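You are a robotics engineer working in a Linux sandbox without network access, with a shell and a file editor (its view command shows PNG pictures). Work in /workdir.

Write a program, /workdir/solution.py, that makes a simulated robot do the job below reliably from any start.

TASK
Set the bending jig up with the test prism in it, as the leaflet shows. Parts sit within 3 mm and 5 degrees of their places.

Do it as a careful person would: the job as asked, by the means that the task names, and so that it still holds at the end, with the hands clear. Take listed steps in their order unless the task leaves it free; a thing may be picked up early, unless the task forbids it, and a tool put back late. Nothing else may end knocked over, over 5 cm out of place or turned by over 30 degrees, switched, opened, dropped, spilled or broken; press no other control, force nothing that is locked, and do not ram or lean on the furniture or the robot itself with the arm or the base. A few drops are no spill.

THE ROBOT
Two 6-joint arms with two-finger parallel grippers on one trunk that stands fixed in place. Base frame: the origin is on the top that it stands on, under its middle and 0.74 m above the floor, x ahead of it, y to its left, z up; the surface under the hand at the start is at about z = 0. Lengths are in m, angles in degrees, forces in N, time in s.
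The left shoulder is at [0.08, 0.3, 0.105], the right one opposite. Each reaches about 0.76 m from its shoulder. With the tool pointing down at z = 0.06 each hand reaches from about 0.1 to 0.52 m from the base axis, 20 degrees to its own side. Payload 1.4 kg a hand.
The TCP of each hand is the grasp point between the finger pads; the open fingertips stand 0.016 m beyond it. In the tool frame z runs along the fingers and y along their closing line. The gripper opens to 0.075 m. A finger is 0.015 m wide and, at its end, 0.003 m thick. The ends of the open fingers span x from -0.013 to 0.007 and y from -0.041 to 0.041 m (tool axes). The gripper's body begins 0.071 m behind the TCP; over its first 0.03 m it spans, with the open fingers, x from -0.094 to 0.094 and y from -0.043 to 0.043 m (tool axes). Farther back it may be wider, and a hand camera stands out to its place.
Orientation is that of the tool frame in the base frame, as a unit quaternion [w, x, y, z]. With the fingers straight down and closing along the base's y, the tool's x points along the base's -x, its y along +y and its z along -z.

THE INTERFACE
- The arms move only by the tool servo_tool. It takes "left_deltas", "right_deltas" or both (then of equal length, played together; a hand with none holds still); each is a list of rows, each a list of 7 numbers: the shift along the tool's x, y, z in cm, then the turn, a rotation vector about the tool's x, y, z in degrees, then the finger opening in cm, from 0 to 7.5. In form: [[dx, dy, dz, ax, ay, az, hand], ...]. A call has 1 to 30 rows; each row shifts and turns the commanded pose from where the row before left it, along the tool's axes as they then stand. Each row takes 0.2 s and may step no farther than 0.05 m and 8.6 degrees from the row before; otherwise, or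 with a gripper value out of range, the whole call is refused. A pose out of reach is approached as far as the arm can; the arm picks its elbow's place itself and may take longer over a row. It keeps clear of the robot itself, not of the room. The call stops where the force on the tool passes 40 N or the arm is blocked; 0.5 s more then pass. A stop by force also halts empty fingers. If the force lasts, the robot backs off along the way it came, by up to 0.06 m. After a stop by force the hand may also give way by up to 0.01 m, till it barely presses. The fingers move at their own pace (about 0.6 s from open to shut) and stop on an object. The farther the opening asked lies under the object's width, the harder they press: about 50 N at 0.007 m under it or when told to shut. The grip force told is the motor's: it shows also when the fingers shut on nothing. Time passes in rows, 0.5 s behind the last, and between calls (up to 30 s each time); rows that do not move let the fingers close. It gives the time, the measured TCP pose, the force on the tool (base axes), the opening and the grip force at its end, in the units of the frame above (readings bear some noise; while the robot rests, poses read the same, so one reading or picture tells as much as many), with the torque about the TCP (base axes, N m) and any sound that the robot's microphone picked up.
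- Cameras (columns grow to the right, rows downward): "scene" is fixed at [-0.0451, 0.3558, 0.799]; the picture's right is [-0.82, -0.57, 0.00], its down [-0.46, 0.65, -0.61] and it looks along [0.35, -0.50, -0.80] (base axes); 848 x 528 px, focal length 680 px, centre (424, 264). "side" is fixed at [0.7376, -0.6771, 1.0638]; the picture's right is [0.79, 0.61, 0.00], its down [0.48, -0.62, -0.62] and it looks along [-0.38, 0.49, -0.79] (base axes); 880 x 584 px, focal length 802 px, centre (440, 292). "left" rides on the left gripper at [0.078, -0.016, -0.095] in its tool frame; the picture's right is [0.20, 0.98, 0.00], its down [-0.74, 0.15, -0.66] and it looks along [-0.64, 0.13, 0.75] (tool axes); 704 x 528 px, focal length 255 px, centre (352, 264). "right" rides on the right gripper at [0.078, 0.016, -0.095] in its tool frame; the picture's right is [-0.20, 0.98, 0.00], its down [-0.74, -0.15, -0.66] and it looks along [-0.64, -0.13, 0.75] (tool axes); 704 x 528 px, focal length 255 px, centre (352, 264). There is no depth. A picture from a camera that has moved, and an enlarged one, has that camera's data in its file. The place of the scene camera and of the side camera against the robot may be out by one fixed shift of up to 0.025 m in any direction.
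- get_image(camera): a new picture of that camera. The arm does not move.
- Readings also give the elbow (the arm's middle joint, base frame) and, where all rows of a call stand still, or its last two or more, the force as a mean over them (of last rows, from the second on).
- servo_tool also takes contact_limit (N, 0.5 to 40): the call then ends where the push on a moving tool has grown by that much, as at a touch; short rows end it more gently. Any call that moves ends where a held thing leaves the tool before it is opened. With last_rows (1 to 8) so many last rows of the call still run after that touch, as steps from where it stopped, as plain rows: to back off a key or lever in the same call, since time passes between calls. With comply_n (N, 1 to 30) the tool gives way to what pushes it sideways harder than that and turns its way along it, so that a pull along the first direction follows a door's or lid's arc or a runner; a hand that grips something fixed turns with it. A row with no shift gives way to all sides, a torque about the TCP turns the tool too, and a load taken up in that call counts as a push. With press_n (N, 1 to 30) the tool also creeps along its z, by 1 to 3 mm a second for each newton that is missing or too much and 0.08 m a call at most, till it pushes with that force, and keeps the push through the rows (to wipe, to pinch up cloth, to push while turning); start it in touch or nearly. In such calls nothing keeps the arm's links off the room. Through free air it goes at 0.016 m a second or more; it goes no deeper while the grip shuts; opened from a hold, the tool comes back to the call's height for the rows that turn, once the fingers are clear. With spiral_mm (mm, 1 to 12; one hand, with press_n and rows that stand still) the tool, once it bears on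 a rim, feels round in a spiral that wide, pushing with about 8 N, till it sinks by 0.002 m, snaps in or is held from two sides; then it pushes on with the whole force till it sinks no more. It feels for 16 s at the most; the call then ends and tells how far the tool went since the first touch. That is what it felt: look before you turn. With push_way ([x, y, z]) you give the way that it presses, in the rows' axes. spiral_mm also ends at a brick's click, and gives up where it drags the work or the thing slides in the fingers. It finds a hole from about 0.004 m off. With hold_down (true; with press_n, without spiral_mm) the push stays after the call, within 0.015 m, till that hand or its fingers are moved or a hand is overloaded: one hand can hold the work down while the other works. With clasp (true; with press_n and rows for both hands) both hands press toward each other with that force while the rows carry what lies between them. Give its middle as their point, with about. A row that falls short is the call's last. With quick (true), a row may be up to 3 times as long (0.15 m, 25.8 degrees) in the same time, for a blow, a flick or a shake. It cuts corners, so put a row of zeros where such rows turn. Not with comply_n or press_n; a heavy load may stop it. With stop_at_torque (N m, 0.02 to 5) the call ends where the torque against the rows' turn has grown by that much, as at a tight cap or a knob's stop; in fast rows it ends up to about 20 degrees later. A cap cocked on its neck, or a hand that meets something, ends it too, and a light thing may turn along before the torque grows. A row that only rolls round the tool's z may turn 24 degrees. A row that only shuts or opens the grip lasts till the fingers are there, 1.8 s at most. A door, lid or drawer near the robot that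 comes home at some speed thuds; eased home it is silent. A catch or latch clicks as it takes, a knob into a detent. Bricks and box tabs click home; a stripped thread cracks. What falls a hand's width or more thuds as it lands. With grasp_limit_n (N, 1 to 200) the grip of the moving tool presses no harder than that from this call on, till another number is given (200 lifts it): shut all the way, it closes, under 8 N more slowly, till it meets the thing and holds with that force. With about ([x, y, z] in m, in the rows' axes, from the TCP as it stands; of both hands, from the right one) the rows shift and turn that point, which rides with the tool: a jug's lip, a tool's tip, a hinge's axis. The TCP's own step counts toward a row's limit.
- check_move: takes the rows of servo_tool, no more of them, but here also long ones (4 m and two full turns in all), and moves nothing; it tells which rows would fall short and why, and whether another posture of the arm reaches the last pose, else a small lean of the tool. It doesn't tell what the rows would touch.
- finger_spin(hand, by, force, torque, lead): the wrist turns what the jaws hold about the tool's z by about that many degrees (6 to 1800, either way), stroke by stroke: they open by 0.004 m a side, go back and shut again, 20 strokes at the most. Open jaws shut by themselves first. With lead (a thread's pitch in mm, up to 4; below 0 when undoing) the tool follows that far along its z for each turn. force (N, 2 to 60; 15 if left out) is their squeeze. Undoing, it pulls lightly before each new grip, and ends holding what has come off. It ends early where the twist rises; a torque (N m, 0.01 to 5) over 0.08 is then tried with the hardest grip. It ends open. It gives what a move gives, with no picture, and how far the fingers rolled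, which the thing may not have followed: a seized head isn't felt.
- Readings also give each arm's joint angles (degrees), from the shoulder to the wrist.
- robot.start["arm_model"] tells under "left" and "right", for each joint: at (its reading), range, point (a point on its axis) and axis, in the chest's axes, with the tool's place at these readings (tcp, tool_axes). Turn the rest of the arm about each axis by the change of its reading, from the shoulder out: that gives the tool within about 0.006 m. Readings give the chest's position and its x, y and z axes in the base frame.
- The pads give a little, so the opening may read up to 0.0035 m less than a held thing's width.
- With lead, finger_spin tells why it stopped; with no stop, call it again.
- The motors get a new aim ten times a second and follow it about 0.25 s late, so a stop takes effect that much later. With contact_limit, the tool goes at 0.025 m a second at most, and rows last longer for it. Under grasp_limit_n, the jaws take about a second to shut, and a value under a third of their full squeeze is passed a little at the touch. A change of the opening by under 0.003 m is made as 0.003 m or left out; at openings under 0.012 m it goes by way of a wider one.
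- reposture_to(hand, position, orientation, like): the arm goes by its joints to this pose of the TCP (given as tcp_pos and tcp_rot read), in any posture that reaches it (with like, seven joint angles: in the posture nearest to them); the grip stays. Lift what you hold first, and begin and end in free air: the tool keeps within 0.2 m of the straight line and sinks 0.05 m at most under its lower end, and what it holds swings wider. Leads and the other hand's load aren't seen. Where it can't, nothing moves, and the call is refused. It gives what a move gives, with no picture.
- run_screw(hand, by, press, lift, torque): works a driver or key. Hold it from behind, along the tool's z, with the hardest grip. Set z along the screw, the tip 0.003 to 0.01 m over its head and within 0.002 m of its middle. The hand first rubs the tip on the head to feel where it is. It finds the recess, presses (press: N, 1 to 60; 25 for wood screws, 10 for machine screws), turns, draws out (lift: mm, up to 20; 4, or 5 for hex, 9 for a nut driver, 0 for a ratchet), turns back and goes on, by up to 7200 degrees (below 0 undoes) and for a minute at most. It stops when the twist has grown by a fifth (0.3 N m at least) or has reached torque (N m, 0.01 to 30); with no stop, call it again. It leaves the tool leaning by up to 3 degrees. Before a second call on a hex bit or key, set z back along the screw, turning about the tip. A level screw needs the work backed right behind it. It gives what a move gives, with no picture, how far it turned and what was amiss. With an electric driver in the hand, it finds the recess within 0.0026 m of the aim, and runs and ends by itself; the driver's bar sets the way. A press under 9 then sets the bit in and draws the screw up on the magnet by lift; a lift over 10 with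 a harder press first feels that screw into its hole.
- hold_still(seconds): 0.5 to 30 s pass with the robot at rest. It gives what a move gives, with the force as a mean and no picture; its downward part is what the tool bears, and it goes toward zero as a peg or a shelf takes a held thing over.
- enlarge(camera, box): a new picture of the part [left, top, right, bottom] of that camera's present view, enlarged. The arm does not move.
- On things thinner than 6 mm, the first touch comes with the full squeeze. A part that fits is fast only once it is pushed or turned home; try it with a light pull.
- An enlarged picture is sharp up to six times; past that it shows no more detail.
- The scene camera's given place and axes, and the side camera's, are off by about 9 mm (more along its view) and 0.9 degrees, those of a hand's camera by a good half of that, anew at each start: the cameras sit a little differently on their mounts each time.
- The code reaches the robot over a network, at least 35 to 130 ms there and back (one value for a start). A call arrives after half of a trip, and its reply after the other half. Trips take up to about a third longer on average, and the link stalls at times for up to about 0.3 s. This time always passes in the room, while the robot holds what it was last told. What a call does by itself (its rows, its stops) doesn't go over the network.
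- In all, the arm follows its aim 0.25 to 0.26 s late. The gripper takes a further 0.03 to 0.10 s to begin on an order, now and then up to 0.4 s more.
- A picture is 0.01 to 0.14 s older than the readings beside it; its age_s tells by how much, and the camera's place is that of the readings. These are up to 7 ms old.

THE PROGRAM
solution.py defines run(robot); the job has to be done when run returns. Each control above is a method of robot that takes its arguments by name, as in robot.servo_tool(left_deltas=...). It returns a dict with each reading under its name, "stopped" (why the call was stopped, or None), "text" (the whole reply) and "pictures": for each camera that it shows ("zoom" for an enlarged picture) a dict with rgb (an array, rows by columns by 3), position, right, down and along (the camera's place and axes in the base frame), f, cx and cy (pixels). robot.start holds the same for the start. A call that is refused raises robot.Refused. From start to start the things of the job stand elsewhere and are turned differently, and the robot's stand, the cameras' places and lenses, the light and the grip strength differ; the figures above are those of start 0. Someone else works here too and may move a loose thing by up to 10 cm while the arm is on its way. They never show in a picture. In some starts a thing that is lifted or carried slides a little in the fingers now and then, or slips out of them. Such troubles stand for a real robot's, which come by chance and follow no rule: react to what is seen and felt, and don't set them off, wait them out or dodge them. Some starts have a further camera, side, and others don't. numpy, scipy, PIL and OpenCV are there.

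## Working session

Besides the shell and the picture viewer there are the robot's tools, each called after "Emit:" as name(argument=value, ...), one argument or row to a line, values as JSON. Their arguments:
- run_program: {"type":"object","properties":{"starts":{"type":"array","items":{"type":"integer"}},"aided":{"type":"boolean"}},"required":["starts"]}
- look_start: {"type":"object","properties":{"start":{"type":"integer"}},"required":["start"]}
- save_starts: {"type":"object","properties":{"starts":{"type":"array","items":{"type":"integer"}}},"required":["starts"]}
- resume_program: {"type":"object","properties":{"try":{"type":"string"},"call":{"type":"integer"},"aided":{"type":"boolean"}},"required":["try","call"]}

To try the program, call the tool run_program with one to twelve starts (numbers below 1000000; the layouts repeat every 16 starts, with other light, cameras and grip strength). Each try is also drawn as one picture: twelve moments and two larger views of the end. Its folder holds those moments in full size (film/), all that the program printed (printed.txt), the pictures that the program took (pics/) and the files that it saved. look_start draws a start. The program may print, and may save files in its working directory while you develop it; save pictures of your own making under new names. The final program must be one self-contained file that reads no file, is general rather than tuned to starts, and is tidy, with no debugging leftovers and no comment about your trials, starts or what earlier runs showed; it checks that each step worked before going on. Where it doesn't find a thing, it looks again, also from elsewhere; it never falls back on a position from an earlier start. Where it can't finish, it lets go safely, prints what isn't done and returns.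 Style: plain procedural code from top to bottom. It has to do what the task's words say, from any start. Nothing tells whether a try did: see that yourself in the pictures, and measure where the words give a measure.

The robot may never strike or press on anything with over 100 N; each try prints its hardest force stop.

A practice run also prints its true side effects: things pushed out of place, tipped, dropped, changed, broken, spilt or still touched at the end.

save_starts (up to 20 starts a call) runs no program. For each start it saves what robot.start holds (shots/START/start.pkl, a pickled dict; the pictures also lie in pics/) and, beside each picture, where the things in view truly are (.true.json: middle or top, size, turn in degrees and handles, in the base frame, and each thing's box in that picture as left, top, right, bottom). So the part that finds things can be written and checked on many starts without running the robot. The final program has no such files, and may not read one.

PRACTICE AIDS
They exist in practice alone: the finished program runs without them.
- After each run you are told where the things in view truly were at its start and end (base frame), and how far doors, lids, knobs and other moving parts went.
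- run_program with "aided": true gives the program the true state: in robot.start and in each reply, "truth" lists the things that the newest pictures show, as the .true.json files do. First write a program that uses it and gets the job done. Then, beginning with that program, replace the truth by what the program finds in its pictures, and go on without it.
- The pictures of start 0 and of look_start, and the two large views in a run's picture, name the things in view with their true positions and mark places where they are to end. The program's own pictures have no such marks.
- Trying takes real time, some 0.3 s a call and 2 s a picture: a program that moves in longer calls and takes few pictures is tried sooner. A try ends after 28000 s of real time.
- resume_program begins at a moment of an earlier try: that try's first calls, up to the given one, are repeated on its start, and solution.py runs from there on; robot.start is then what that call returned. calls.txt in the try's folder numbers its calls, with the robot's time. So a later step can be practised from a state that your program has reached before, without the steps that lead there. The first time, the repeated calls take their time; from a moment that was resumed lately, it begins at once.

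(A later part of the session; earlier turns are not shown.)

```bash
cd /workdir && cat src/5_arm.py src/6_look.py
```

```text
# ---------------------------------------------------------------- moving the arms
# A link trails its command by the joint's friction and the gear's play, and sags by an amount that is
# learnt on the way. Moves end with the same run-up of all joints, so that they stick alike each time.

FRICTION = np.array([0.38, 0.63, 0.47, 0.38, 0.47, 0.44]) * DEG
RUN_UP = np.array([1.2, 1.8, 1.8, -1.6, 1.5, 1.3]) * DEG
GEAR_PLAY = np.array([0.13, 0.03, 0.02, 0.03, 0.07, 0.09]) * DEG
JOINT_SIGNS = {"left": np.array([-1, 1, 1, 1, -1, -1]), "right": np.ones(6)}
WIDE_OPEN = 75


def take_readings(reply):
    for hand, arm in arms.items():
        angles = (np.array(reply[hand + "_joint angles"])[[0, 1, 3, 4, 5, 6]] - [0, 0, 0, 0, 90, 0]) * DEG
        told = frame(R=Rotation.from_quat(np.roll(reply[hand + "_tcp_rot"], -1)).as_matrix())
        pose = blend(told, tool_pose(hand, angles * JOINT_SIGNS[hand]), 0.5)
        motors = joints_for(hand, frame(reply[hand + "_tcp_pos"], pose[:3, :3]))
        change = motors - arm.get("motors", motors)
        joints = np.clip(arm.get("joints", motors), motors - GEAR_PLAY, motors + GEAR_PLAY)
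        fade(SLOTS[hand][6:12], ARM_DOUBT[6:12], np.exp(-np.abs(change).max() / (25 * DEG)))
        arm.update(motors=motors, joints=joints, width=reply[hand + "_gripper_width"] / MM)


def forget_command(hand):
    arms[hand].update(command=arms[hand]["motors"], aim=arms[hand]["joints"], way=np.zeros(6), sag=np.zeros(6))


def follow(hand, path, least=0.3 * DEG):
    """Leads the arm's links through these joint angles, one row each; a joint with too little to do stays put."""
    arm = arms[hand]
    aim, way, command = arm["aim"], arm["way"], arm["command"]
    needed = np.abs(np.array(path) - aim).max(0) > least
    rows = []
    for joints in path:
        moving = needed & (((joints - aim) * way > 0) | (np.abs(joints - aim) > 0.15 * DEG))
        way, aim = np.where(moving, np.sign(joints - aim), way), np.where(moving, joints, aim)
        before = tool_pose(hand, command)
        command = np.where(moving, np.clip(aim + arm["sag"] + way * FRICTION, LOWEST - DEG, HIGHEST + DEG), command)
        step = inverse(before) @ tool_pose(hand, command)
        rows.append([*(step[:3, 3] * 100), *(turn_vector(step[:3, :3]) / DEG), arm["opening"] / 10])
    for first in range(0, len(rows), 30):
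        try:
            reply = rig["robot"].servo_tool(**{hand + "_deltas": np.array(rows[first:first + 30]).tolist()})
            take_readings(reply)
            trouble = reply["stopped"]
            if "out of reach" in reply["text"]:
                arm["adrift"] = True
                trouble = trouble or needed.any() and "its way is out of reach"
        except rig["robot"].Refused as refusal:
            trouble = str(refusal)
        if trouble:
            forget_command(hand)
            raise Mishap(f"the {hand} arm was stopped: {trouble}")
    arm.update(command=command, aim=aim, way=way)


def learn_sag(hand, gain=0.8):
    """To be called after a move through free air; a command that the robot has cut short is taken up anew."""
    arm = arms[hand]
    if arm.pop("adrift", False):
        forget_command(hand)
    elif np.abs(arm["aim"] - arm["joints"]).max() > 9 * DEG:
        forget_command(hand)
        raise Mishap(f"the {hand} arm did not get to its place")
    arm["sag"] = arm["sag"] + gain * (arm["aim"] - arm["joints"])


def eased(count):
    shares = np.linspace(0, 1, count + 1)[1:]
    return shares ** 2 * (3 - 2 * shares)


def paced(hand, joints_at, step):
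    """Rows along a way, given as joint angles for shares from 0 to 1, that start and end gently."""
    poses = [tool_pose(hand, joints_at(share)) for share in np.linspace(0, 1, 13)]
    pace = 12 * np.max([gap(A, B) for A, B in zip(poses, poses[1:])], 0) / [step, 160 * DEG * step]
    return [joints_at(share) for share in eased(int(1.5 * pace.max()) + 2)]


def swing_through(hand, corners, gain=0.8):
    """Turns the joints from one set of angles to the next, and runs up to the last."""
    start = corners[-1] - RUN_UP
    corners = [arms[hand]["aim"], *corners[:-1], start]
    path = [joints for a, b in zip(corners, corners[1:]) if np.abs(a - b).max() > 0.1 * DEG
            for joints in paced(hand, lambda share: a + share * (b - a), 36 * MM)]
    follow(hand, path + [start + share * RUN_UP for share in (0, *eased(5))])
    arms[hand]["joints"] = arms[hand]["motors"] - np.sign(RUN_UP) * GEAR_PLAY
    learn_sag(hand, gain)


def line_up(hand, goal, points, tolerance):
    """Brings the tool to a pose close by, till some points in its frame stand right as seen from above."""
    joints = joints_to(hand, goal)
    if joint_room(joints) < 0:
        raise Mishap(f"the {hand} arm can't reach that far")
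    for gain in (0.7, 0.5, 0.5, 0.4, 0.4):
        miss = moved(true_tool(hand), points) - moved(goal, points)
        if np.linalg.norm(miss[:, :2], axis=1).max() < tolerance and -3.5 * MM < miss[:, 2].mean() < 7 * MM:
            return
        swing_through(hand, [joints], gain)


def shift_height(hand, change, step=12 * MM, aside=(0, 0)):
    """Moves the tool up or down, straight or a little aside, by at most `step` in a row."""
    start = true_tool(hand, arms[hand]["aim"])
    path = paced(hand, lambda share: joints_to(hand, frame(share * np.array([*aside, change])) @ start), step)
    follow(hand, [np.clip(joints, LOWEST, HIGHEST) for joints in path], (0.12 if any(aside) else 0.3) * DEG)


def held_up(hand):
    """How far the tool stays above its aim."""
    return true_tool(hand)[2, 3] - true_tool(hand, arms[hand]["aim"])[2, 3]


def set_fingers(hand, opening):
    arms[hand]["opening"] = opening
    follow(hand, [arms[hand]["aim"]] * 3)


# ---------------------------------------------------------------- looking

MOUNTS = {"left": frame((0.078, -0.016, -0.0945), turn(np.array([-34.31, -27.97, 74.7]) * DEG)),
          "right": frame((0.078, 0.016, -0.095), turn(np.array([-29.48, -36.21, 96.83]) * DEG))}
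SEARCH_STEP = {"base": 5, "board": 5, "leaflet": 9, "prism": 4, "crosshead": 4, "pad": 3, "roller": 3, "column": 3}
# The ways in which each thing can rest on the table, the usual one first.
RESTS = {"leaflet": [spun(2, -90)], "base": [np.eye(4)], "board": [np.eye(4)], "prism": [shifted(0, 0, 20)],
         "roller": [shifted(0, 0, 5) @ spun(0, 90)], "column": [shifted(0, 0, 7) @ spun(0, 90), shifted(0, 0, 55)],
         "crosshead": [shifted(0, 0, z) @ spun(0, tilt) for z, tilt in ((0, 0), (15.5, 90), (39, 180))],
         "pad": [shifted(0, 0, z) @ spun(0, tilt) for z, tilt in ((0, 0), (17, 90), (5.5, 43), (22, 180))]}
TABLE_MIDDLE, TABLE_REACH = np.array([0.36, 0, 0]), (0.32, 0.58)
BACK_OF_TABLE = np.array([0.68, 0, 0]), (0.2, 0.35)
NEARBY = (0.14, 0.14)
FOUND = 0.5


def least_score(name):
    """The score from which a thing on the table counts as seen; bright steel stands out little there."""
    return 0.4 if kind(name) in RODS else FOUND


def links_model(hand):
    """A rough shape of an arm as it stands."""
    model = empty_model()
    pan, shoulder = arms[hand]["joints"][:2]
    elbow = ROOT[hand] + about(2, pan) @ [0.02 + UPPER_ARM * np.sin(shoulder), 0, UPPER_ARM * np.cos(shoulder)]
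    wrist = moved(true_tool(hand), -WRIST_TO_TCP) + WRIST_LINK * UP
    cube = np.array(list(product((-40, 40), repeat=3)))
    for a, b in ((ROOT[hand], elbow), (elbow, wrist)):
        add_hull(model, np.vstack([a / MM + cube, b / MM + cube]))
    return model


def as_picture(shot, camera):
    u, _, v = np.linalg.svd(np.stack([shot["right"], shot["down"], shot["along"]], 1))
    picture = {key: shot[key] for key in ("rgb", "f", "cx", "cy")}
    picture.update(camera=camera, given=frame(shot["position"], u @ v))
    if camera in HANDS:
        picture.update(joints=arms[camera]["joints"], fingers=finger_model(round(arms[camera]["width"])))
    else:
        picture["arms"] = [body for hand in HANDS for body in (
            (links_model(hand), np.eye(4)), (hand_model(WIDE_OPEN), true_tool(hand)))]
    return picture


def shoot(camera, focus=None):
    """A new picture, enlarged to show the points of the world in `focus` if that is given."""
    if focus is not None:
        lens = rig["robot"].start["pictures"][camera]
        size = np.array(lens["rgb"].shape[1::-1])
        spots = np.clip(pixels(lens, moved(inverse(camera_pose(as_picture(lens, camera))), focus)), 0, size)
        half = size * np.clip((np.ptp(spots, axis=0) / size).max() + 0.08, 0.3 if camera in HANDS else 0.2, 1) / 2
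        if half[0] < 0.42 * size[0]:
            middle = np.clip((spots.min(0) + spots.max(0)) / 2, half, size - half)
            box = np.round([*(middle - half), *(middle + half)]).astype(int).tolist()
            return as_picture(rig["robot"].enlarge(camera=camera, box=box)["pictures"]["zoom"], camera)
    return as_picture(rig["robot"].get_image(camera=camera)["pictures"][camera], camera)


def screens_for(picture, names):
    """All that may hide the named things, in the camera's frame."""
    back = inverse(camera_pose(picture))
    screens = [(model, back @ pose) for model, pose in obstacles(names) + picture.get("arms", [])]
    if picture["camera"] in HANDS:
        screens.append((picture["fingers"], inverse(arms[picture["camera"]]["mount"])))
    return screens


def best_fit(picture, model, expected, doubt, screens, starts, enough=0.6):
    """Fits a model from one start after the other, till one does well."""
    best = None
    for start in starts:
        result = fit(picture, model, expected, doubt, screens, start, (4, 2.5, 1.5, 0.8, 0.5))
        if best is None or worth(result) > worth(best):
            best = result
        if best["score"] > enough:
            break
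    return fit(picture, model, expected, doubt, screens, best["pose"], (0.5, 0.3))


def scattered(model, expected, doubt, count):
    """The expected pose, and others such as the doubt allows."""
    draws = np.random.default_rng(0).normal(size=(count, 6)) * np.linspace(0, 1.5, count)[:, None] ** 0.5
    return (twisted(expected, change, model["middle"]) for change in draws @ np.linalg.cholesky(doubt).T)


def doubt_about(local, pivot, shifts, turns):
    """The doubt of a pose that may be out by so many mm and degrees along the axes it is given in."""
    R = local[:3, :3].T
    slopes = np.block([[R, R @ np.cross(moved(local, pivot), np.eye(3))], [0 * R, R]])
    return (slopes * np.concatenate([np.array(shifts) * MM, np.array(turns) * DEG]) ** 2) @ slopes.T


def calibrate_camera(hand):
    """Finds how the hand's camera sits by looking at the fingers."""
    picture = shoot(hand, moved(true_tool(hand), MM * np.array(list(product((-30, 8), (-52, 52), (-20, 18))))))
    model, expected = picture["fingers"], inverse(MOUNTS[hand])
    doubt = doubt_about(expected, model["middle"], (5, 5, 5), (0.35, 0.35, 0.35))
    result = best_fit(picture, model, expected, doubt, [], scattered(model, expected, doubt, 14), 0.75)
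    if result["score"] > FOUND:
        arms[hand]["mount"] = inverse(result["pose"])
    return result["score"] > FOUND


def merit_of(name, picture, result, screens):
    """How surely a fit shows the thing: by its edges, its surface and the share of it that is in view.

    A loose part that is mostly hidden counts little, as the edge of what hides it may pass for its own.
    """
    if kind(name) in RODS:
        surface = 1.7 * gloss_match(picture, model_of(name), result["pose"], screens)
    else:
        surface = 0.45 + 0.8 * colour_match(picture, camera_pose(picture), model_of(name), result["pose"], screens)
    return worth(result) * min(1, surface) * (min(1, result["share"] / 0.6) if name in LOOSE_PARTS else 1)


def is_ruled_out(name, place):
    """Whether a part has been given up twice at this place since it was last in a hand."""
    return sum(np.linalg.norm(place - other) < 15 * MM for other in last_places.get(name, [])) > 1


def candidates(name, picture, rests, centre, reach):
    """Places at the centre's height where the picture may show a thing, the best first, each with its merit."""
    model, camera, screens = model_of(name), camera_pose(picture), screens_for(picture, [name])
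    back = inverse(camera)
    others = obstacles([name, "leaflet"] + [other for other in things if things[other]["on"] in (name, *HANDS)])
    entries = []
    for pose in search(picture, camera, screens, model, rests, centre, reach, SEARCH_STEP[kind(name)] * MM):
        if clearance([(model, pose)], others) > -15 * MM and not is_ruled_out(name, moved(pose, model["middle"])):
            doubt = doubt_about(frame(R=pose[:3, :3]), np.zeros(3), (8, 8, 10), (2, 2, 6))
            result = fit(picture, model, back @ pose, doubt, screens, back @ pose, (4, 2.5, 1.5, 1))
            merit = merit_of(name, picture, result, screens)
            entries.append({"merit": merit, "pose": pose, "seen": result["pose"], "picture": picture})
    return sorted(entries, key=lambda entry: -entry["merit"])


def better(first, second):
    """The second of two fits only where it does clearly better."""
    return second if worth(second) > worth(first) + 0.035 else first


def sight(name, picture, starts=None, least_share=0.0):
    """Looks for a thing on the table about where it is expected, and learns from it."""
    riders = ["prism"] if name == "base" and is_fitted("prism") else []
    model = {**model_of(name), "riders": [(model_of(other), things[other]["local"]) for other in riders]}
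    screens = screens_for(picture, [name, *riders])
    expected, _, doubt = expectation(name, picture, belief["mean"])
    if visible_edges(picture, model, expected, screens)[2] < least_share:
        return False
    result = best_fit(picture, model, expected, doubt, screens, starts or [expected])
    blur = np.sqrt(np.trace(doubt[:3, :3]))
    if not starts and (result["score"] < 0.62 or blur > 6 * MM):
        pose = pose_of(name)
        rests = [spun(2, yaw) @ frame((0, 0, pose[2, 3]), pose[:3, :3]) for yaw in (-10, -5, 0, 5, 10)]
        near = candidates(name, picture, rests, pose[:3, 3] * [1, 1, 0], (2 * blur + 12 * MM,) * 2)
        starts = [entry["seen"] for entry in near[:2]]
    doubt = doubt + 100 * MODEL_DOUBT
    result = better(result, best_fit(picture, model, expected, doubt, screens, starts or [result["pose"]], 1))
    change = twist(expected, result["pose"], model["middle"])
    if result["score"] < least_score(name) or result["count"] < 50 or change @ np.linalg.solve(doubt, change) > 50:
        return False
    learn(name, picture, result)
    return True


def adopt(name, entry):
    """Takes a candidate for the thing's new place, if it stands a closer look."""
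    before = things.get(name), belief["mean"].copy(), belief["doubt"].copy()
    put_on_table(name, entry["pose"])
    if sight(name, entry["picture"], [entry["seen"]]):
        return True
    things[name], belief["mean"], belief["doubt"] = before
    if not things[name]:
        del things[name]
    return False


def turned(spot, rest, turns):
    return [spot @ spun(2, yaw) @ rest for yaw in turns]


def yaws_of(name, rest, step):
    """The turns on the table at which a thing looks different in this rest."""
    level = abs(rest[2, 2]) > 0.9999
    spans = {"board": 360, "pad": 1, "column": 1} if level else {"crosshead": 360, "pad": 360}
    span = spans.get(kind(name), 180)
    return range(-44, 45, 4) if name == "leaflet" else range(-(span // 2), span - span // 2, step)


def turned_rests(name, count=1):
    """The first so many of a thing's rests, each turned in all the ways that look different."""
    before = frame(R=pose_of(name)[:3, :3]) if name in things else np.eye(4)
    return [pose for rest in RESTS[kind(name)][:count]
            for pose in turned(before, rest, yaws_of(name, rest, 20 if name == "pad" else 6))]


def seek(name, picture, rests, centre, reach):
    """Searches a part of the table for a thing, and checks the likely places in enlarged pictures."""
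    model, checked = model_of(name), []
    for entry in candidates(name, picture, rests, centre * [1, 1, 0], reach)[:4]:
        place = moved(entry["pose"], model["middle"])
        if entry["merit"] < 0.65 * least_score(name) or any(np.linalg.norm(place - other) < 15 * MM for other in checked):
            continue
        checked.append(place)
        if entry["merit"] < 0.68 or len(rests) > 60 or kind(name) == "pad":
            close = shoot(picture["camera"], box_around(place, model["radius"] + 15 * MM))
            entry = max([{"merit": 0}] + candidates(name, close, rests, entry["pose"][:3, 3] * [1, 1, 0], (0.025, 0.025)),
                        key=lambda other: other["merit"])
        if entry["merit"] > least_score(name) and adopt(name, entry):
            return True
    return False


def sight_or_seek(name, picture):
    """Looks for the base or the board where it is expected, and else as far round as it may have been moved."""
    return sight(name, picture) or seek(name, shoot(picture["camera"]), turned_rests(name), pose_of(name)[:3, 3], NEARBY)


def refit(name, picture, shifts, turns, tries, enough=0.7):
    """Fits a thing that may be out by so many mm and degrees along the axes of what it rides on."""
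    model, local = model_of(name), things[name]["local"]
    expected = inverse(camera_pose(picture)) @ pose_of(name)
    pivot = model["middle"] - (0 if things[name]["on"] in HANDS else local[:3, :3].T @ moved(local, model["middle"]))
    doubt = doubt_about(local, pivot, shifts, turns)
    result = best_fit(picture, model, expected, doubt, screens_for(picture, [name]),
                      scattered(model, expected, doubt, tries), enough)
    return {**result, "local": local @ inverse(expected) @ result["pose"]}


def accept(name, result, least=FOUND):
    if result["score"] > least and result["count"] >= 20:
        things[name].update(local=result["local"], seen=True)
    return things[name]["local"] is result["local"]


def measure(name, picture, least=FOUND):
    """Measures how a part sits in its holder or seat."""
    return accept(name, refit(name, picture, (1.8, 1.8, 1.2), (2.5, 2.5, 2.5), 12), least)


def measure_held(name, picture):
    """Measures how a part sits in the fingers; it may have slid or swung between them.

    One that its seat all but hides counts as unmoved, unless it shows up clearly elsewhere.
    """
    best = refit(name, picture, (3, 0.4, 3), (0.6, 4, 0.6), 4)
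    sunk = best["share"] < 0.35
    for _ in range(3):
        wide = refit(name, picture, (7, 0.4, 9), (0.6, 12, 0.6), 40, 1)
        if better(best, wide) is best or sunk and worth(wide) < 0.73:
            break
        best = wide
        accept(name, best)
    return accept(name, best) or sunk


def box_around(point, half):
    return point + half * np.array(list(product((-1, 1), repeat=3)))
```

```bash
cd /workdir && cat src/7_plan.py
```

```text
# ---------------------------------------------------------------- planning

def spins(step):
    return [spun(2, angle) for angle in range(0, 360, step)]


def grasps(width, opening, heights, depths, tilts, offsets=(0,), cost=0, roll=0, across=-1):
    """Tool poses in a part's frame, with the width gripped, the opening to come with, and a cost.

    The pads meet the part at a height and an offset from its origin, so far beyond the TCP (depth) and along
    the tool's x (across).
    """
    return [{"width": width, "opening": opening, "cost": cost + abs(offset) / 25, "firm": True,
             "grasp": shifted(offset, 0, height) @ spun(1, -tilt) @ frame(R=DOWN) @ spun(2, roll)
             @ shifted(-across, 0, -depth)}
            for offset, height, depth, tilt in product(offsets, heights, depths, tilts)]


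def makeshift(place, entries):
    """Grasps that are moved to another place on the part, and serve only to turn it on the table."""
    return [{**entry, "grasp": place @ entry["grasp"], "firm": False} for entry in entries]


# The dearer grasps are for rods that lie on a flat or close beside something, and for parts that have
# toppled. A pad that has turned over is first stood on its rim, and turned the rest of the way with a second
# hold. A crosshead on its side is righted by its boss; to get at that, it may first be turned round as it lies.
GRASPS = {"roller": grasps(10, 24, (0, 5), (10.5, 12.5), range(70, 141, 10))
          + grasps(10, 18, (-10, 0, 10), (13,), range(70, 121, 10), cost=2)
          + grasps(10, 22, (-24, 24), (13,), range(70, 111, 10), cost=2.5)
          + grasps(64, 75, (0,), (12.5,), (90,), cost=3, roll=90, across=4),
          "column": grasps(14, 40, (24, 36), (9, 12), range(0, 71, 10))
          + grasps(14, 28, (10, 24, 38), (13.5,), range(50, 111, 10), cost=1),
          "prism": grasps(40, 64, (-2,), (9,), range(-30, 41, 5)),
          "crosshead": grasps(31, 56, (21,), (9,), range(-30, 46, 5), (0, 24))
          + makeshift(spun(2, 90), grasps(29, 35, (36.5,), (10,), (-48, -42), cost=2, across=-5))
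          + [entry for side in (90, -90) for entry in makeshift(
              shifted(0, 0, 19.5) @ spun(0, side), grasps(39, 52, (0,), (10.5,), range(-20, 41, 10), cost=8))],
          "pad": grasps(34, 58, (15,), (9,), range(-50, 71, 10))
          + grasps(34, 58, (12,), (13,), (45, 50, 143), cost=1)}
ROD_TURNS = [flip @ spin for flip in (np.eye(4), spun(0, 180)) for spin in spins(10)]
# For each kind of part, in mm: the slack allowed in taking it, how far above its seat it comes free and is
# safely guided, and how far the soft arm may aim below it to press it home. Then its main axis, and the
# turns that leave it as it is.
PARTS = {"roller": {"slack": 2, "entry": 18, "guided": 7, "press": 7, "axis": 2, "turns": ROD_TURNS},
         "column": {"slack": 4, "entry": 22, "guided": 6, "press": 7, "axis": 2, "turns": ROD_TURNS},
         "prism": {"slack": 5, "entry": 12, "guided": 4, "press": 7, "axis": 0,
                   "turns": [spun(0, roll) @ spin for roll in range(0, 360, 90) for spin in spins(180)]},
         "crosshead": {"slack": 4, "entry": 48, "guided": 7, "press": 6, "axis": 0, "turns": spins(180)},
         "pad": {"slack": 2.5, "entry": 9, "guided": 6, "press": 3.5, "axis": 2, "turns": spins(10)}}
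SPOTS = [frame((x, y, 0)) for x, y in product(np.arange(0.17, 0.54, 0.045), np.arange(-0.36, 0.37, 0.045))]
FAR = 30 * MM
SLIDE = 18 * MM
PARKED = np.array([-15, 90, 78, 0]) * DEG
# The room to be left in the joints and round the hand, when a grasp is chosen and when it is a given.
WIDE_MARGINS, NARROW_MARGINS = (3 * DEG, 0.8 * MM), (1.5 * DEG, -1 * MM)


def distances_to(model, points):
    """How far each point is from the model, up to FAR; below 0 inside it."""
    near = ((points > model["low"] - FAR) & (points < model["high"] + FAR)).all(1)
    distances = np.full(len(points), FAR)
    if near.any():
        beyond = points[near] @ model["planes"][:, :3].T + model["planes"][:, 3]
        distances[near] = np.maximum.reduceat(beyond, model["first_planes"], 1).min(1)
    return distances


def clearance(bodies, others):
    """The least gap between some (model, pose) pairs and others, up to FAR; below 0 where they overlap."""
    least = FAR
    for (a, A), (b, B) in product(bodies, others):
        if np.linalg.norm(moved(A, a["middle"]) - moved(B, b["middle"])) < a["radius"] + b["radius"] + FAR:
            T = inverse(B) @ A
            least = min(least, distances_to(b, moved(T, a["probes"])).min(),
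                        distances_to(a, moved(inverse(T), b["probes"])).min())
    return least


def lowest(bodies):
    return min(moved(pose, model["corners"])[:, 2].min() for model, pose in bodies)


def grounded(name, pose):
    """The pose raised or lowered till the part just touches the table."""
    return raised(pose, -lowest([(model_of(name), pose)]))


def height_to_clear(name, pose, tool):
    """How far the tool must rise for its fingertips to be well above a part."""
    top = moved(pose, model_of(name)["corners"])[:, 2].max()
    return max(top - moved(tool, 16 * MM * UP)[2] + 12 * MM, 25 * MM)


def height_to_free(name):
    """How far a part must rise to be well out of its seat or holder."""
    return max(PARTS[kind(name)]["entry"] + 12, 32) * MM


def strain(hand, tool, rise, least_room):
    """How awkward it is for the arm to hold the tool so, and so much higher.

    It is infinite if the arm can't, or if the wrist would come too near the mast or the other arm.
    """
    joints, wrist = joints_to(hand, tool), moved(tool, -WRIST_TO_TCP)[:2]
    room = joint_room(joints)
    if room > least_room:
        room = min(room, joint_room(joints_to(hand, raised(tool, rise))))
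    if room < least_room or np.linalg.norm(wrist) < 0.13 or np.linalg.norm(wrist - ROOT[other_hand(hand)][:2]) < 0.168:
        return np.inf
    return ((np.arccos(min(-tool[2, 2], 1)) / (40 * DEG)) ** 2 + max(0, 1.25 - room / (8 * DEG)) ** 2
            + 0.3 * (joints[5] / (100 * DEG)) ** 2 + max(0, 2 - joints[2] / (25 * DEG)) ** 2)


def wear(name, hand, tool):
    """The cost of coming back to a tool pose that has been tried for a part, so that other ways get their turn."""
    gaps = [gap(tool, pose) for other, pose in tried_poses.get(name, []) if other == hand]
    return 0.4 * sum(distance < 20 * MM and angle < 8 * DEG for distance, angle in gaps)


def release_opening(width):
    return min(width + 12, WIDE_OPEN)


def best_turn(name, pose, hold, opening, bound, margins):
    """The cheapest of a part's like poses at which it can be taken or left with this hold, and the cost."""
    least_room, least_gap = margins
    options = []
    for like in PARTS[kind(name)]["turns"]:
        tool = pose @ like @ hold["grasp"]
        if tool[2, 2] < -0.3:
            rise = max(height_to_clear(name, pose, tool), height_to_free(name))
            cost = strain(hold["hand"], tool, rise, least_room)
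            if cost < bound:
                options.append((cost + wear(name, hold["hand"], tool), rise, pose @ like))
    best, others = (bound, None), obstacles([name])
    for cost, rise, like in sorted(options, key=lambda option: option[0]):
        if cost >= best[0]:
            break
        room, tool = FAR, like @ hold["grasp"]
        for height in (0, rise / 3, rise):
            body = [(hand_model(opening), raised(tool, height))]
            room = min(room, lowest(body), clearance(body, others + [(model_of(name), pose)])) if room > least_gap else room
        cost += max(0, 1.6 - room / (2.5 * MM)) ** 2
        if room > least_gap and cost < best[0] and clearance([(hand_model(hold["width"]), tool)], others) > least_gap / 2:
            best = cost, like
    return best


def all_holds(name, firm=True):
    return [{**grasp, "hand": hand} for grasp in GRASPS[kind(name)] for hand in HANDS if grasp["firm"] == firm]


def best_hold(name, holds, take=None, put=None, margins=WIDE_MARGINS):
    """The cheapest of some holds to take a part at one pose and put it at another, or None."""
    best = {"cost": 14.0}
    for hold in holds:
        plan = dict(hold)
        for step, pose, opening in (("put", put, release_opening(hold["width"])), ("take", take, hold["opening"])):
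            if pose is not None:
                more, plan[step] = best_turn(name, pose, hold, opening, best["cost"] - plan["cost"], margins)
                if plan[step] is None:
                    break
                plan["cost"] += more
        else:
            best = plan
    return best if "hand" in best else None


def plan_take(name, goals):
    """How to take a part, if possible so that the same hold brings it to one of the goals; or None."""
    pose = pose_of(name)
    plans = chain((best_hold(name, all_holds(name), pose, goal) for goal in goals),
                  (best_hold(name, all_holds(name, firm), pose, margins=margins)
                   for firm, margins in product((True, False), (WIDE_MARGINS, NARROW_MARGINS))))
    return next(filter(None, plans), None)


def plan_put(hand, name, goal):
    """How the hand can put a part at a goal, as it holds it now, or None."""
    hold = {"hand": hand, "grasp": inverse(things[name]["local"]), "width": arms[hand]["grip"], "opening": 0, "cost": 0}
    return best_hold(name, [hold], put=goal, margins=NARROW_MARGINS)


def ways_to_leave(hand, name):
    """A held part's usual rest; failing that its second, if need be with a lean; and last the way it hangs."""
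    rests = RESTS[kind(name)][:2]
    leaning = [grounded(name, spun(0, lean) @ rest) for rest in rests[1:] for lean in (7, -7)]
    hanging, fingers = frame(R=pose_of(name)[:3, :3]), hand_model(release_opening(arms[hand]["grip"]))
    depth = lowest([(model_of(name), hanging), (fingers, hanging @ inverse(things[name]["local"]))])
    return rests + leaning + [raised(hanging, MM - depth)]


def plan_lay_aside(hand, name, goals):
    """Where on the table to leave a held part, if possible so that a hand can take it on to one of the goals."""
    onward = [(goal, [hold for hold in all_holds(name) if best_hold(name, [hold], put=goal)]) for goal in goals]
    others, near = obstacles([name]), (pose_of(name)[:3, 3] + goals[0][:3, 3]) / 2
    for fallback, rest in enumerate(ways_to_leave(hand, name)):
        if fallback == 1:
            onward.append((None, all_holds(name, firm=False)))
        options = []
        for spot in sorted(SPOTS, key=lambda spot: np.linalg.norm(spot[:3, 3] - near)):
            for pose in turned(spot, rest, yaws_of(name, rest, 30)):
                plan = clearance([(model_of(name), pose)], others) > 25 * MM and plan_put(hand, name, pose)
                if plan:
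                    sequels = filter(None, (best_hold(name, holds, pose, goal) for goal, holds in onward))
                    options.append((plan["cost"] + next(sequels, {"cost": 100})["cost"], plan["put"]))
            if any(cost < 2 + len(options) / 15 for cost, _ in options):
                break
        if options:
            return min(options, key=lambda option: option[0])[1]
    raise Mishap(f"there is no free spot for the {name}")


def tilted(hand, tool, degrees):
    """The tool with its fingers tilted away from the arm's foot."""
    outward = unit((tool[:3, 3] - ROOT[hand]) * [1, 1, 0])
    return frame(tool[:3, 3], turn(np.cross(outward, UP) * degrees * DEG) @ tool[:3, :3])


def lifted(hand, tool, height):
    """Joint angles for the tool so much higher, and tilted as far as the wrist needs; or None."""
    for tilt in range(0, 61, 3):
        joints = joints_to(hand, tilted(hand, raised(tool, height), tilt))
        if joint_room(joints) > 0.5 * DEG:
            return joints
    return None


def hand_bodies(hand, tool, slide=0.0):
    """The hand and what it holds; the latter also as it would hang after sliding down so far."""
    return ([(hand_model(round(max(arms[hand]["width"], arms[hand]["opening"]))), tool)]
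            + [(model_of(name), raised(tool @ things[name]["local"], -drop)) for name in held_by(hand) for drop in {0, slide}])


def free_way(hand, goal, floor):
    """The corners of the lowest free way to a pose, or None: up, across over a floor, and down.

    If need be the arm is drawn in. Lifting doesn't get it away from tall things, so there it keeps about
    the room that the way's ends leave.
    """
    tall = obstacles([name for name in things if name != "leaflet"])
    low = obstacles(held_by(hand) + ["leaflet"])[1:]
    tools = true_tool(hand), goal
    tall_spare = min(14 * MM, *(clearance(hand_bodies(hand, tool), tall) - 8 * MM for tool in tools))

    def is_free(corners, spare=14 * MM, floor=floor, slide=0.0):
        for a, b in zip(corners, corners[1:]):
            for share in np.linspace(0, 1, int(np.abs(b - a).max() / (2.5 * DEG)) + 2):
                bodies = hand_bodies(hand, true_tool(hand, a + share * (b - a)), slide)
                if lowest(bodies) < floor - slide or clearance(bodies, low) < spare or clearance(bodies, tall) < tall_spare:
                    return False
        return True

    ends = []
    for tool in tools:
        spare = min(clearance(hand_bodies(hand, tool), low), 8 * MM) - 2 * MM
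        tops = [(height, lifted(hand, tool, height * MM)) for height in (0, 15, 35, 60, 90, 120, 160, 200)]
        ends.append([(height, top) for height, top in tops
                     if top is not None and is_free([top, top]) and is_free([joints_to(hand, tool), top], spare, -1)])
    ways = sorted(product(*ends), key=lambda pair: pair[0][0] + pair[1][0])
    for slide, drawn_in, ((_, a), (height, b)) in product((SLIDE, 0), (False, True), ways):
        corners = [a, np.array([(a[0] + b[0]) / 2, *PARKED, (a[5] + b[5]) / 2]), b] if drawn_in else [a, b]
        if is_free(corners, slide=slide):
            return corners + [joints_to(hand, goal)] * bool(height)
    return None


def travel(hand, goal):
    """Takes the tool to a pose; an empty hand goes high enough to miss what has not been seen, if it can."""
    ways = (free_way(hand, goal, floor * MM) for floor in ((50, 25) if held_by(hand) else (135, 70, 25)))
    corners = next(filter(None, ways), None)
    if not corners:
        raise Mishap(f"there is no free way for the {hand} arm")
    swing_through(hand, corners)


def park_pose(hand):
    return true_tool(hand, np.array([np.pi / 2 if hand == "left" else -np.pi / 2, *PARKED, 0]))


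def park(hand):
    if gap(true_tool(hand), park_pose(hand))[0] > 30 * MM:
        travel(hand, park_pose(hand))


def turn_to(hand):
    """Gets the other arm out of this one's way."""
    park(other_hand(hand))


def view_pose(hand, point, roll=0):
    """A free pose from which the hand's camera looks down on a point, and its cost."""
    best, others = (np.inf, None), obstacles()
    for tilt, spin in product(range(10, 56, 15), (0, 30, -30, 60, -60)):
        pan = np.arctan2(*(point - ROOT[hand])[1::-1])
        tool = tilted(hand, frame(point, about(2, pan + (roll + spin) * DEG) @ DOWN), tilt)
        tool = tool @ frame((0, 0, (0.175 - point[2]) / tool[2, 2]))
        cost = strain(hand, tool, 0, WIDE_MARGINS[0]) + abs(spin) / 30
        if cost < best[0] and clearance(hand_bodies(hand, tool), others) > 20 * MM:
            best = cost, tool
    return best


def view(point, hands=HANDS, roll=0):
    """A picture of a point's surroundings by the hand that gets there more easily, or None."""
    hand = min(hands, key=lambda hand: np.linalg.norm(point - ROOT[hand]))
    tool = view_pose(hand, point, roll)[1]
    if tool is None:
        return None
    try:
        turn_to(hand)
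        travel(hand, tool)
    except Mishap as mishap:
        print(f"Looking from elsewhere, as {mishap}.")
        return None
    return shoot(hand)
```

```bash
cd /workdir && cat src/8_job.py
```

```text
# ---------------------------------------------------------------- finding the things

ON_BOARD = {"roller 1": shifted(20, 0, 21) @ spun(0, 90), "roller 2": shifted(75, 0, 21) @ spun(0, 90),
            "column 1": shifted(-60, 35, 63), "column 2": shifted(-60, -35, 63)}
SEATS = {"roller": [shifted(x, 0, 35) @ spun(0, 90) for x in (50, -50)], "prism": [shifted(0, 0, 60)],
         "column": [shifted(0, y, 73) for y in (58, -58)],
         "crosshead": [shifted(0, 0, 80) @ spun(2, 90)], "pad": [shifted(0, 0, 31)]}
VIEW_POINTS = [np.array([x, y, 0]) for y, x in product((0.13, 0.4, -0.13, -0.4), (0.24, 0.46))]
VIEW_REACH = (0.2, 0.2)
# The heights in mm at which a fallen part may lie on each support, and the ways in which it may stick in its seat.
LEDGES = {"board": (8, 19), "base": (18, 32, 48, 80), "crosshead": ()}
ASKEW = {"column": [shifted(0, 0, -44) @ spin @ spun(0, tilt) @ shifted(0, 0, 44) for tilt, spin in product((4.5, 9), spins(15))],
         "pad": [shifted(0, 0, 6) @ grounded("pad", spin @ spun(0, tilt) @ shifted(0, 0, -13))
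                 for tilt, spin in product(range(20, 181, 20), spins(30))]}
seats = {}


def fixed_cameras():
    return [camera for camera in FIXED_CAMERAS if camera in rig["robot"].start["pictures"]]


def lookouts(near):
    """Pictures from one place after the other, each with the part of the table to search in it."""
    for hand in HANDS:
        if np.linalg.norm(true_tool(hand)[:2, 3] - near[:2]) < 0.1:
            yield shoot(hand), near, NEARBY
    yield view(near), near, NEARBY
    for hand in HANDS:
        park(hand)
    for camera in fixed_cameras():
        yield shoot(camera), TABLE_MIDDLE, TABLE_REACH
    for hand, roll in product(HANDS, (-50, 50)):
        yield view(near, [hand], roll), near, NEARBY
    for point in sorted(VIEW_POINTS, key=lambda point: np.linalg.norm(point - near)):
        yield view(point), point, VIEW_REACH


def is_borne(name):
    """Whether a part could stay where it seems to lie: sunk into nothing, with things under it round its middle."""
    model, pose, others = model_of(name), pose_of(name), obstacles([name, "leaflet"])
    points = moved(raised(pose, -5 * MM), model["probes"])
    gaps = np.min([points[:, 2]] + [distances_to(other, moved(inverse(place), points)) for other, place in others], 0)
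    feet = points[gaps < 0] - moved(pose, model["middle"])
    return ((feet @ circle(8).T).max(0, initial=-1).min() > -8 * MM
            and min(lowest([(model, pose)]), clearance([(model, pose)], others)) > -4 * MM)


def places_on(on, name, picture):
    """Where a picture may show a part on a support, and whether that is in a holder or seat, or on or against it."""
    model, screens = model_of(name), screens_for(picture, [name])
    support = inverse(camera_pose(picture)) @ pose_of(on)
    doubt = doubt_about(np.eye(4), np.zeros(3), *(((1, 1, 1), (2, 2, 2)) if kind(name) in RODS else ((4, 4, 4), (10, 10, 10))))
    for home in (local for other, local in homes(name) if other == on):
        poses = (support @ home @ askew for askew in [np.eye(4), *ASKEW.get(kind(name), ())])
        fits = (fit(picture, model, pose, doubt, screens, pose, (4, 2.5, 1.5, 0.8)) for pose in poses)
        yield inverse(support) @ max(fits, key=worth)["pose"], True
    for height in LEDGES[on]:
        entries = candidates(name, picture, turned_rests(name, 4), pose_of(on)[:3, 3] + height * MM * UP, NEARBY)
        yield from ((inverse(support) @ entry["seen"], False) for entry in entries[:2] if entry["merit"] > 0.2)


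def settle(name, picture, leeway):
    """Fits a part about where it is thought to be on its support, and tells how surely it is there.

    A column that stands in a bush shows little gloss, but no other edges lie like its own.
    """
    result = refit(name, picture, [4 * leeway] * 3, [7 * leeway] * 3, 16, 1)
    things[name]["local"] = result["local"]
    standing = kind(name) == "column" and things[name]["at home"]
    return max(merit_of(name, picture, result, screens_for(picture, [name])), standing * (worth(result) - 0.08))


def seek_on_supports(name, picture):
    """Searches a hand's picture for a part on the board or on the jig, and checks it in an enlarged one."""
    best = FOUND, None
    supports = [on for on in ("board", "base") if sight(on, picture, least_share=0.1)]
    for on in supports + ["crosshead"] * (name == "pad" and "base" in supports):
        for local, at_home in places_on(on, name, picture):
            things[name] = {"on": on, "local": local, "at home": at_home}
            merit = settle(name, picture, 0.4 if at_home and kind(name) in RODS else 1)
            if merit > best[0] and (at_home or is_borne(name)):
                best = merit, things[name]
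            del things[name]
    if best[1]:
        things[name] = best[1]
        if settle(name, shoot(picture["camera"], moved(pose_of(name), model_of(name)["corners"])), 0.4) < FOUND:
            del things[name]
    return name in things


def find(name):
    """Finds a thing whose place is not known, looking from one place after the other."""
    places = [TABLE_MIDDLE] + [place for place in last_places.get(name, []) if not is_ruled_out(name, place)]
    near = pose_of(name)[:3, 3] if name in things else places[-1]
    for picture, centre, reach in lookouts(near):
        if picture and (seek(name, picture, turned_rests(name, 4), centre, reach)
                        or name in ORDER and picture["camera"] in HANDS and seek_on_supports(name, picture)):
            return
    last_places[name] = [near]
    raise Mishap(f"the {name} can't be found")


def notice(picture, centre, reach):
    """Takes in a picture: the big things once more, and in a part of the table those not yet found."""
    for name in (BIG_THINGS + LOOSE_PARTS) * bool(picture):
        if name not in things:
            seek(name, picture, turned_rests(name), *(BACK_OF_TABLE if name == "leaflet" else (centre, reach)))
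        elif name in BIG_THINGS:
            sight(name, picture, least_share=0.3)


def start_up(robot):
    """Lifts the hands off the table's things, finds how their cameras sit, and parks them."""
    rig["robot"] = robot
    start_belief()
    things.clear()
    arms.update({hand: {"opening": WIDE_OPEN, "mount": MOUNTS[hand]} for hand in HANDS})
    take_readings(robot.start)
    for hand in HANDS:
        forget_command(hand)
    for hand in HANDS:
        swing_through(hand, [lifted(hand, true_tool(hand), rise * MM) for rise in (25, 70)])
        calibrated = calibrate_camera(hand)
        if calibrated:
            notice(shoot(hand), true_tool(hand)[:3, 3], VIEW_REACH)
        park(hand)
        if not calibrated and not calibrate_camera(hand):
            raise Mishap(f"the {hand} camera does not show the fingers")


def survey():
    """Finds all the things, and ties the cameras and both arms together by looks at the base and the board."""
    for camera in fixed_cameras():
        notice(shoot(camera), TABLE_MIDDLE, TABLE_REACH)
    for point in VIEW_POINTS:
        if any(name not in things for name in ("base", "board") + LOOSE_PARTS):
            notice(view(point), point, VIEW_REACH)
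    for name, hands, roll in [*product(["base"], (["left"], ["right"]), (-35, 35)), ("board", HANDS, 0)]:
        if name not in things:
            find(name)
        picture = view(pose_of(name)[:3, 3], hands, roll)
        if picture and not sight_or_seek(name, picture):
            find(name)
        elif picture and "leaflet" in things:
            sight("leaflet", picture, least_share=0.3)
        elif picture:
            seek("leaflet", picture, turned_rests("leaflet"), *BACK_OF_TABLE)
    things.update({name: {"on": "board", "local": local} for name, local in ON_BOARD.items()})


def allot_seats():
    """Gives each part its seat; the first of two twins gets the one farther from the arm beside the board."""
    foot = moved(inverse(pose_of("base")), ROOT["left" if pose_of("board")[1, 3] > 0 else "right"])
    for name in ORDER:
        choice = sorted(SEATS[kind(name)], key=lambda seat: -np.linalg.norm(seat[:3, 3] - foot))
        seats[name] = choice[name.endswith("2")]


# ---------------------------------------------------------------- taking and setting down

def support_of(name):
    return "crosshead" if name == "pad" else "base"


def is_seated(name):
    """Whether a part has been seen in its seat. An empty seat may pass for a roller, so a hand must have put that there."""
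    axis, thing, seat = PARTS[kind(name)]["axis"], things[name], seats[name]
    return (thing["on"] == support_of(name) and "seen" in thing and ("put" in thing or kind(name) != "roller")
            and gap(seat, thing["local"])[0] < 2.7 * MM and abs(seat[:3, axis] @ thing["local"][:3, axis]) > np.cos(4.5 * DEG))


def homes(name):
    """A part's seat, its holder, and its twin's seat while that is empty, as (support, pose on it) pairs."""
    twins = [other for other in ORDER if other != name and kind(other) == kind(name) and not is_fitted(other)]
    return ([(support_of(name), seats[name])] + [("board", ON_BOARD[name]) for _ in range(name in ON_BOARD)]
            + [("base", seats[twin]) for twin in twins])


def stations(name):
    """A part's seat, then its other homes from which a hand can bring it there; as (support, pose in the world)."""
    (on, seat), *others = [(on, pose_of(on) @ local) for on, local in homes(name)]
    yield on, seat
    yield from ((on, pose) for on, pose in others if best_hold(name, all_holds(name), pose, seat))


def sight_support(hand, on, picture):
    """Makes sure of where the base, the board or the fitted crosshead is."""
    if things[on]["on"] != "table":
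        sight(things[on]["on"], picture)
        if not measure(on, picture):
            raise Mishap(f"the {on} can't be made out")
    elif not sight(on, picture):
        if not sight_or_seek(on, shoot(hand)):
            find(on)
        raise Mishap(f"the {on} was not seen where it had been")


def look_at(hand, name):
    """Measures a part that lies before the hand."""
    on = things[name]["on"]
    corners = moved(pose_of(name), model_of(name)["corners"])
    picture = shoot(hand, np.vstack([corners, box_around(corners.mean(0), 40 * MM if on == "table" else 55 * MM)]))
    if on == "table":
        seen = sight(name, picture)
    else:
        sight_support(hand, on, picture)
        seen = measure(name, picture)
    if not seen:
        lose(name)
        raise Mishap(f"the {name} is not where it should be")


def in_fingers(hand):
    return abs(arms[hand]["width"] - arms[hand]["grip"] + 1) < 4


def check_hold(hand, name):
    if not in_fingers(hand):
        raise Mishap(f"the {name} is not in the fingers")


def take(name):
    """Grips a part, if possible so that the hand can bring it to one of its stations, and lifts it clear."""
    plan = plan_take(name, (pose for _, pose in stations(name)))
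    if not plan:
        lose(name)
        raise Mishap(f"no hand can take the {name} where it seems to lie")
    hand, planned = plan["hand"], plan["take"] @ plan["grasp"]
    grasp, rise = inverse(pose_of(name)) @ planned, height_to_clear(name, pose_of(name), planned)
    slack = min(PARTS[kind(name)]["slack"], (plan["opening"] - plan["width"]) / 2.8) * MM
    tips = MM * np.array([[0, side * max(15, plan["width"] / 2), 12] for side in (1, -1)])

    def tool_by_sight():
        look_at(hand, name)
        distance, angle = gap(pose_of(name) @ grasp, planned)
        if distance > 20 * MM or angle > 10 * DEG:
            raise Mishap(f"the {name} lies elsewhere than thought")
        return pose_of(name) @ grasp

    tried_poses.setdefault(name, []).append((hand, planned))
    turn_to(hand)
    arms[hand].update(opening=plan["opening"], grip=plan["width"])
    travel(hand, true_tool(hand, lifted(hand, planned, rise + 10 * MM)))
    tool = tool_by_sight()
    if is_seated(name):
        return
    for leeway in (1, 1.15, 1.3):
        line_up(hand, raised(tool, rise), tips, 0.55 * slack)
        shift_height(hand, tool[2, 3] - true_tool(hand)[2, 3] + 0.4 * slack)
        tool = tool_by_sight()
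        for _ in range(3):
            if 0.5 * slack < true_tool(hand)[2, 3] - tool[2, 3] and held_up(hand) < 9 * MM:
                shift_height(hand, tool[2, 3] - true_tool(hand)[2, 3])
        if np.abs(moved(inverse(tool) @ true_tool(hand), tips) - tips).max() < leeway * slack:
            break
        shift_height(hand, rise)
    else:
        raise Mishap(f"the fingers don't get to the {name}")
    offset = (inverse(true_tool(hand)) @ tool)[:3, 3] * [1, 0, 1]
    set_fingers(hand, 0)
    things[name] = {"on": hand, "local": frame(offset) @ inverse(plan["grasp"]), "firm": plan["firm"], "tries": 0}
    check_hold(hand, name)
    last_places[name] = []
    shift_height(hand, height_to_free(name), 8 * MM)
    learn_sag(hand)
    look_at_held(hand, name)


def look_at_held(hand, name, on=None, around=np.zeros((0, 3))):
    """Measures a held part, and in the same picture the support that lies under it, if one is named."""
    check_hold(hand, name)
    corners = moved(pose_of(name), model_of(name)["corners"])
    picture = shoot(hand, np.vstack([corners, corners - SLIDE * UP, around]))
    if on:
        sight_support(hand, on, picture)
    if not (measure_held(name, picture) or measure_held(name, shoot(hand))):
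        raise Mishap(f"the {name} can't be made out in the fingers")


def look_at_seat(hand, name, on, seat):
    """The pose of a held part on the support of its seat."""
    look_at_held(hand, name, on, box_around(moved(pose_of(on), seat[:3, 3] * [1, 1, 0] + 35 * MM * UP), 45 * MM))
    return inverse(pose_of(on)) @ pose_of(name)


def lower(hand, name, level, press):
    """Lowers a held part in short steps till it is at this height, or holds the tool so far above its aim."""
    for _ in range(16):
        left = pose_of(name)[2, 3] - level
        if left < 1.2 * MM or held_up(hand) > press:
            return
        shift_height(hand, -min(left + 1.5 * MM, press + 2.5 * MM - held_up(hand)), 5 * MM)


def centre_crosshead(hand, seat):
    """Eases the held crosshead toward the middle of the play that its columns have."""
    for _ in range(4):
        goal = pose_of("base") @ seat
        miss = (pose_of("crosshead") - goal)[:2, 3]
        if np.linalg.norm(miss) < 1.5 * MM:
            return
        shift_height(hand, held_up(hand) + 6 * MM, 5 * MM, -0.6 * miss)
        lower(hand, "crosshead", goal[2, 3], 4 * MM)
        look_at_seat(hand, "crosshead", "base", seat)


def let_go(hand, name):
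    set_fingers(hand, release_opening(arms[hand]["grip"]))
    shift_height(hand, height_to_clear(name, pose_of(name), true_tool(hand)), 10 * MM)
    learn_sag(hand)
    look_at(hand, name)


def set_in(hand, name, on, seat):
    """Brings a held part over a seat, lines it up by sight, lowers it till it sits, and lets go."""
    part, planned = PARTS[kind(name)], things[name]["local"]
    corners = model_of(name)["corners"]
    corners = corners[moved(seat, corners)[:, 2] < moved(seat, corners)[:, 2].min() + 12 * MM]

    def tool_at(height):
        return raised(pose_of(on) @ seat @ inverse(things[name]["local"]), height)

    tried_poses[name].append((hand, tool_at(0)))
    travel(hand, tool_at(height_to_free(name)))
    for look in range(6):
        miss = moved(look_at_seat(hand, name, on, seat), corners) - moved(seat, corners)
        distance, angle = gap(inverse(things[name]["local"]), inverse(planned))
        if distance > 6 * MM or angle > 6 * DEG:
            raise Mishap(f"the {name} has slid in the fingers")
        if look and np.linalg.norm(miss[:, :2], axis=1).max() < (1.1 + 0.1 * look) * MM:
            break
        line_up(hand, tool_at((part["entry"] + 5) * MM), moved(things[name]["local"], corners), 0.9 * MM)
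    else:
        raise Mishap(f"the {name} can't be lined up with its seat")
    for press, enough in ((part["press"], 2.5), (1.8 * part["press"], part["guided"])):
        lower(hand, name, (pose_of(on) @ seat)[2, 3], press * MM)
        height = (look_at_seat(hand, name, on, seat)[2, 3] - seat[2, 3]) / MM
        if height < enough:
            if name == "crosshead":
                centre_crosshead(hand, seat)
            things[name] = {"on": on, "local": seat, "put": True}
            let_go(hand, name)
            return
        if held_up(hand) > part["press"] * MM and abs(height - part["entry"]) < 2:
            break
    raise Mishap(f"the {name} does not go home")


def lay_aside(hand, name):
    """Leaves a held part on the table; one that can't stay as it is left there has to be found anew."""
    spot = plan_lay_aside(hand, name, [pose for _, pose in stations(name)])
    travel(hand, raised(spot @ inverse(things[name]["local"]), height_to_free(name)))
    look_at_held(hand, name)
    lower(hand, name, spot[2, 3] - 6 * MM, 7 * MM)
    put_on_table(name, spot, PLACE_DOUBT / 8)
    let_go(hand, name)
    if not any(np.isclose(spot[2, 3], rest[2, 3]) for rest in RESTS[kind(name)]):
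        lose(name)


def set_down(hand, name):
    """Lowers a part that is held in an unknown way till it rests, right where it is, and lets go."""
    if arms[hand]["width"] > 3:
        for _ in range(3):
            lower(hand, name, 0, 4 * MM)
    lose(name)
    set_fingers(hand, release_opening(max(arms[hand]["grip"], round(arms[hand]["width"]))))


def get_clear(name):
    """After a mishap: notes a part that has left its hold, and lifts the hands out of the work."""
    for hand in HANDS:
        if name in held_by(hand) and not in_fingers(hand):
            set_down(hand, name)
        others = obstacles(held_by(hand))
        for height in np.arange(0, 80, 10) * MM:
            bodies = hand_bodies(hand, raised(true_tool(hand, arms[hand]["aim"]), height))
            if clearance(bodies, others) > 10 * MM and lowest(bodies) > 25 * MM:
                break
        if height:
            shift_height(hand, height, 8 * MM)


# ---------------------------------------------------------------- the job

def put(name):
    """Puts a held part in the first station that the hand can reach, or else on the table.

    After three tries at its seat, or from a makeshift hold, it is put elsewhere, to be taken anew.
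    """
    hand, tries = things[name]["on"], things[name]["tries"]
    things[name]["tries"] += 1
    if tries:
        look_at_held(hand, name)
    for on, pose in islice(stations(name), tries // 3, None if things[name]["firm"] else 0):
        plan = plan_put(hand, name, pose)
        if plan:
            set_in(hand, name, on, inverse(pose_of(on)) @ plan["put"])
            return
    lay_aside(hand, name)


def advance(name):
    """Takes the step that the part's state calls for."""
    if name not in things:
        find(name)
    elif is_seated(name):
        things[name]["fitted"] = True
    elif things[name]["on"] in HANDS:
        put(name)
    else:
        take(name)


def persist(name, step, done, patience):
    """Repeats a step of the work on a part till it is done or keeps failing alike; tells whether it is done."""
    mishaps = []
    for _ in range(patience):
        if done(name) or len(mishaps) > 4 and len(set(mishaps[-5:])) == 1:
            break
        try:
            if mishaps:
                get_clear(name)
            step(name)
            mishaps = []
        except Mishap as mishap:
            print(f"Trying again, as {mishap}.")
            mishaps.append(str(mishap))
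    return done(name)


def is_down(name):
    return name not in things or things[name]["on"] not in HANDS


def give_up(name):
    """Puts a held part away, or failing that sets it down right where it is."""
    if not persist(name, put, is_down, 6):
        set_down(things[name]["on"], name)
        get_clear(name)


def go_away(hand):
    try:
        park(hand)
    except Mishap as mishap:
        print(f"The {hand} hand is not parked, as {mishap}.")


def run(robot):
    try:
        start_up(robot)
        survey()
        allot_seats()
        for name in ORDER:
            if not persist(name, advance, is_fitted, 30):
                give_up(name)
                break
    except Mishap as mishap:
        print(f"Stopping, as {mishap}.")
    for hand in HANDS:
        go_away(hand)
    missing = [name for name in ORDER if not is_fitted(name)]
    print("Not fitted: " + ", ".join(missing) + "." if missing else "The jig is set up.")
```

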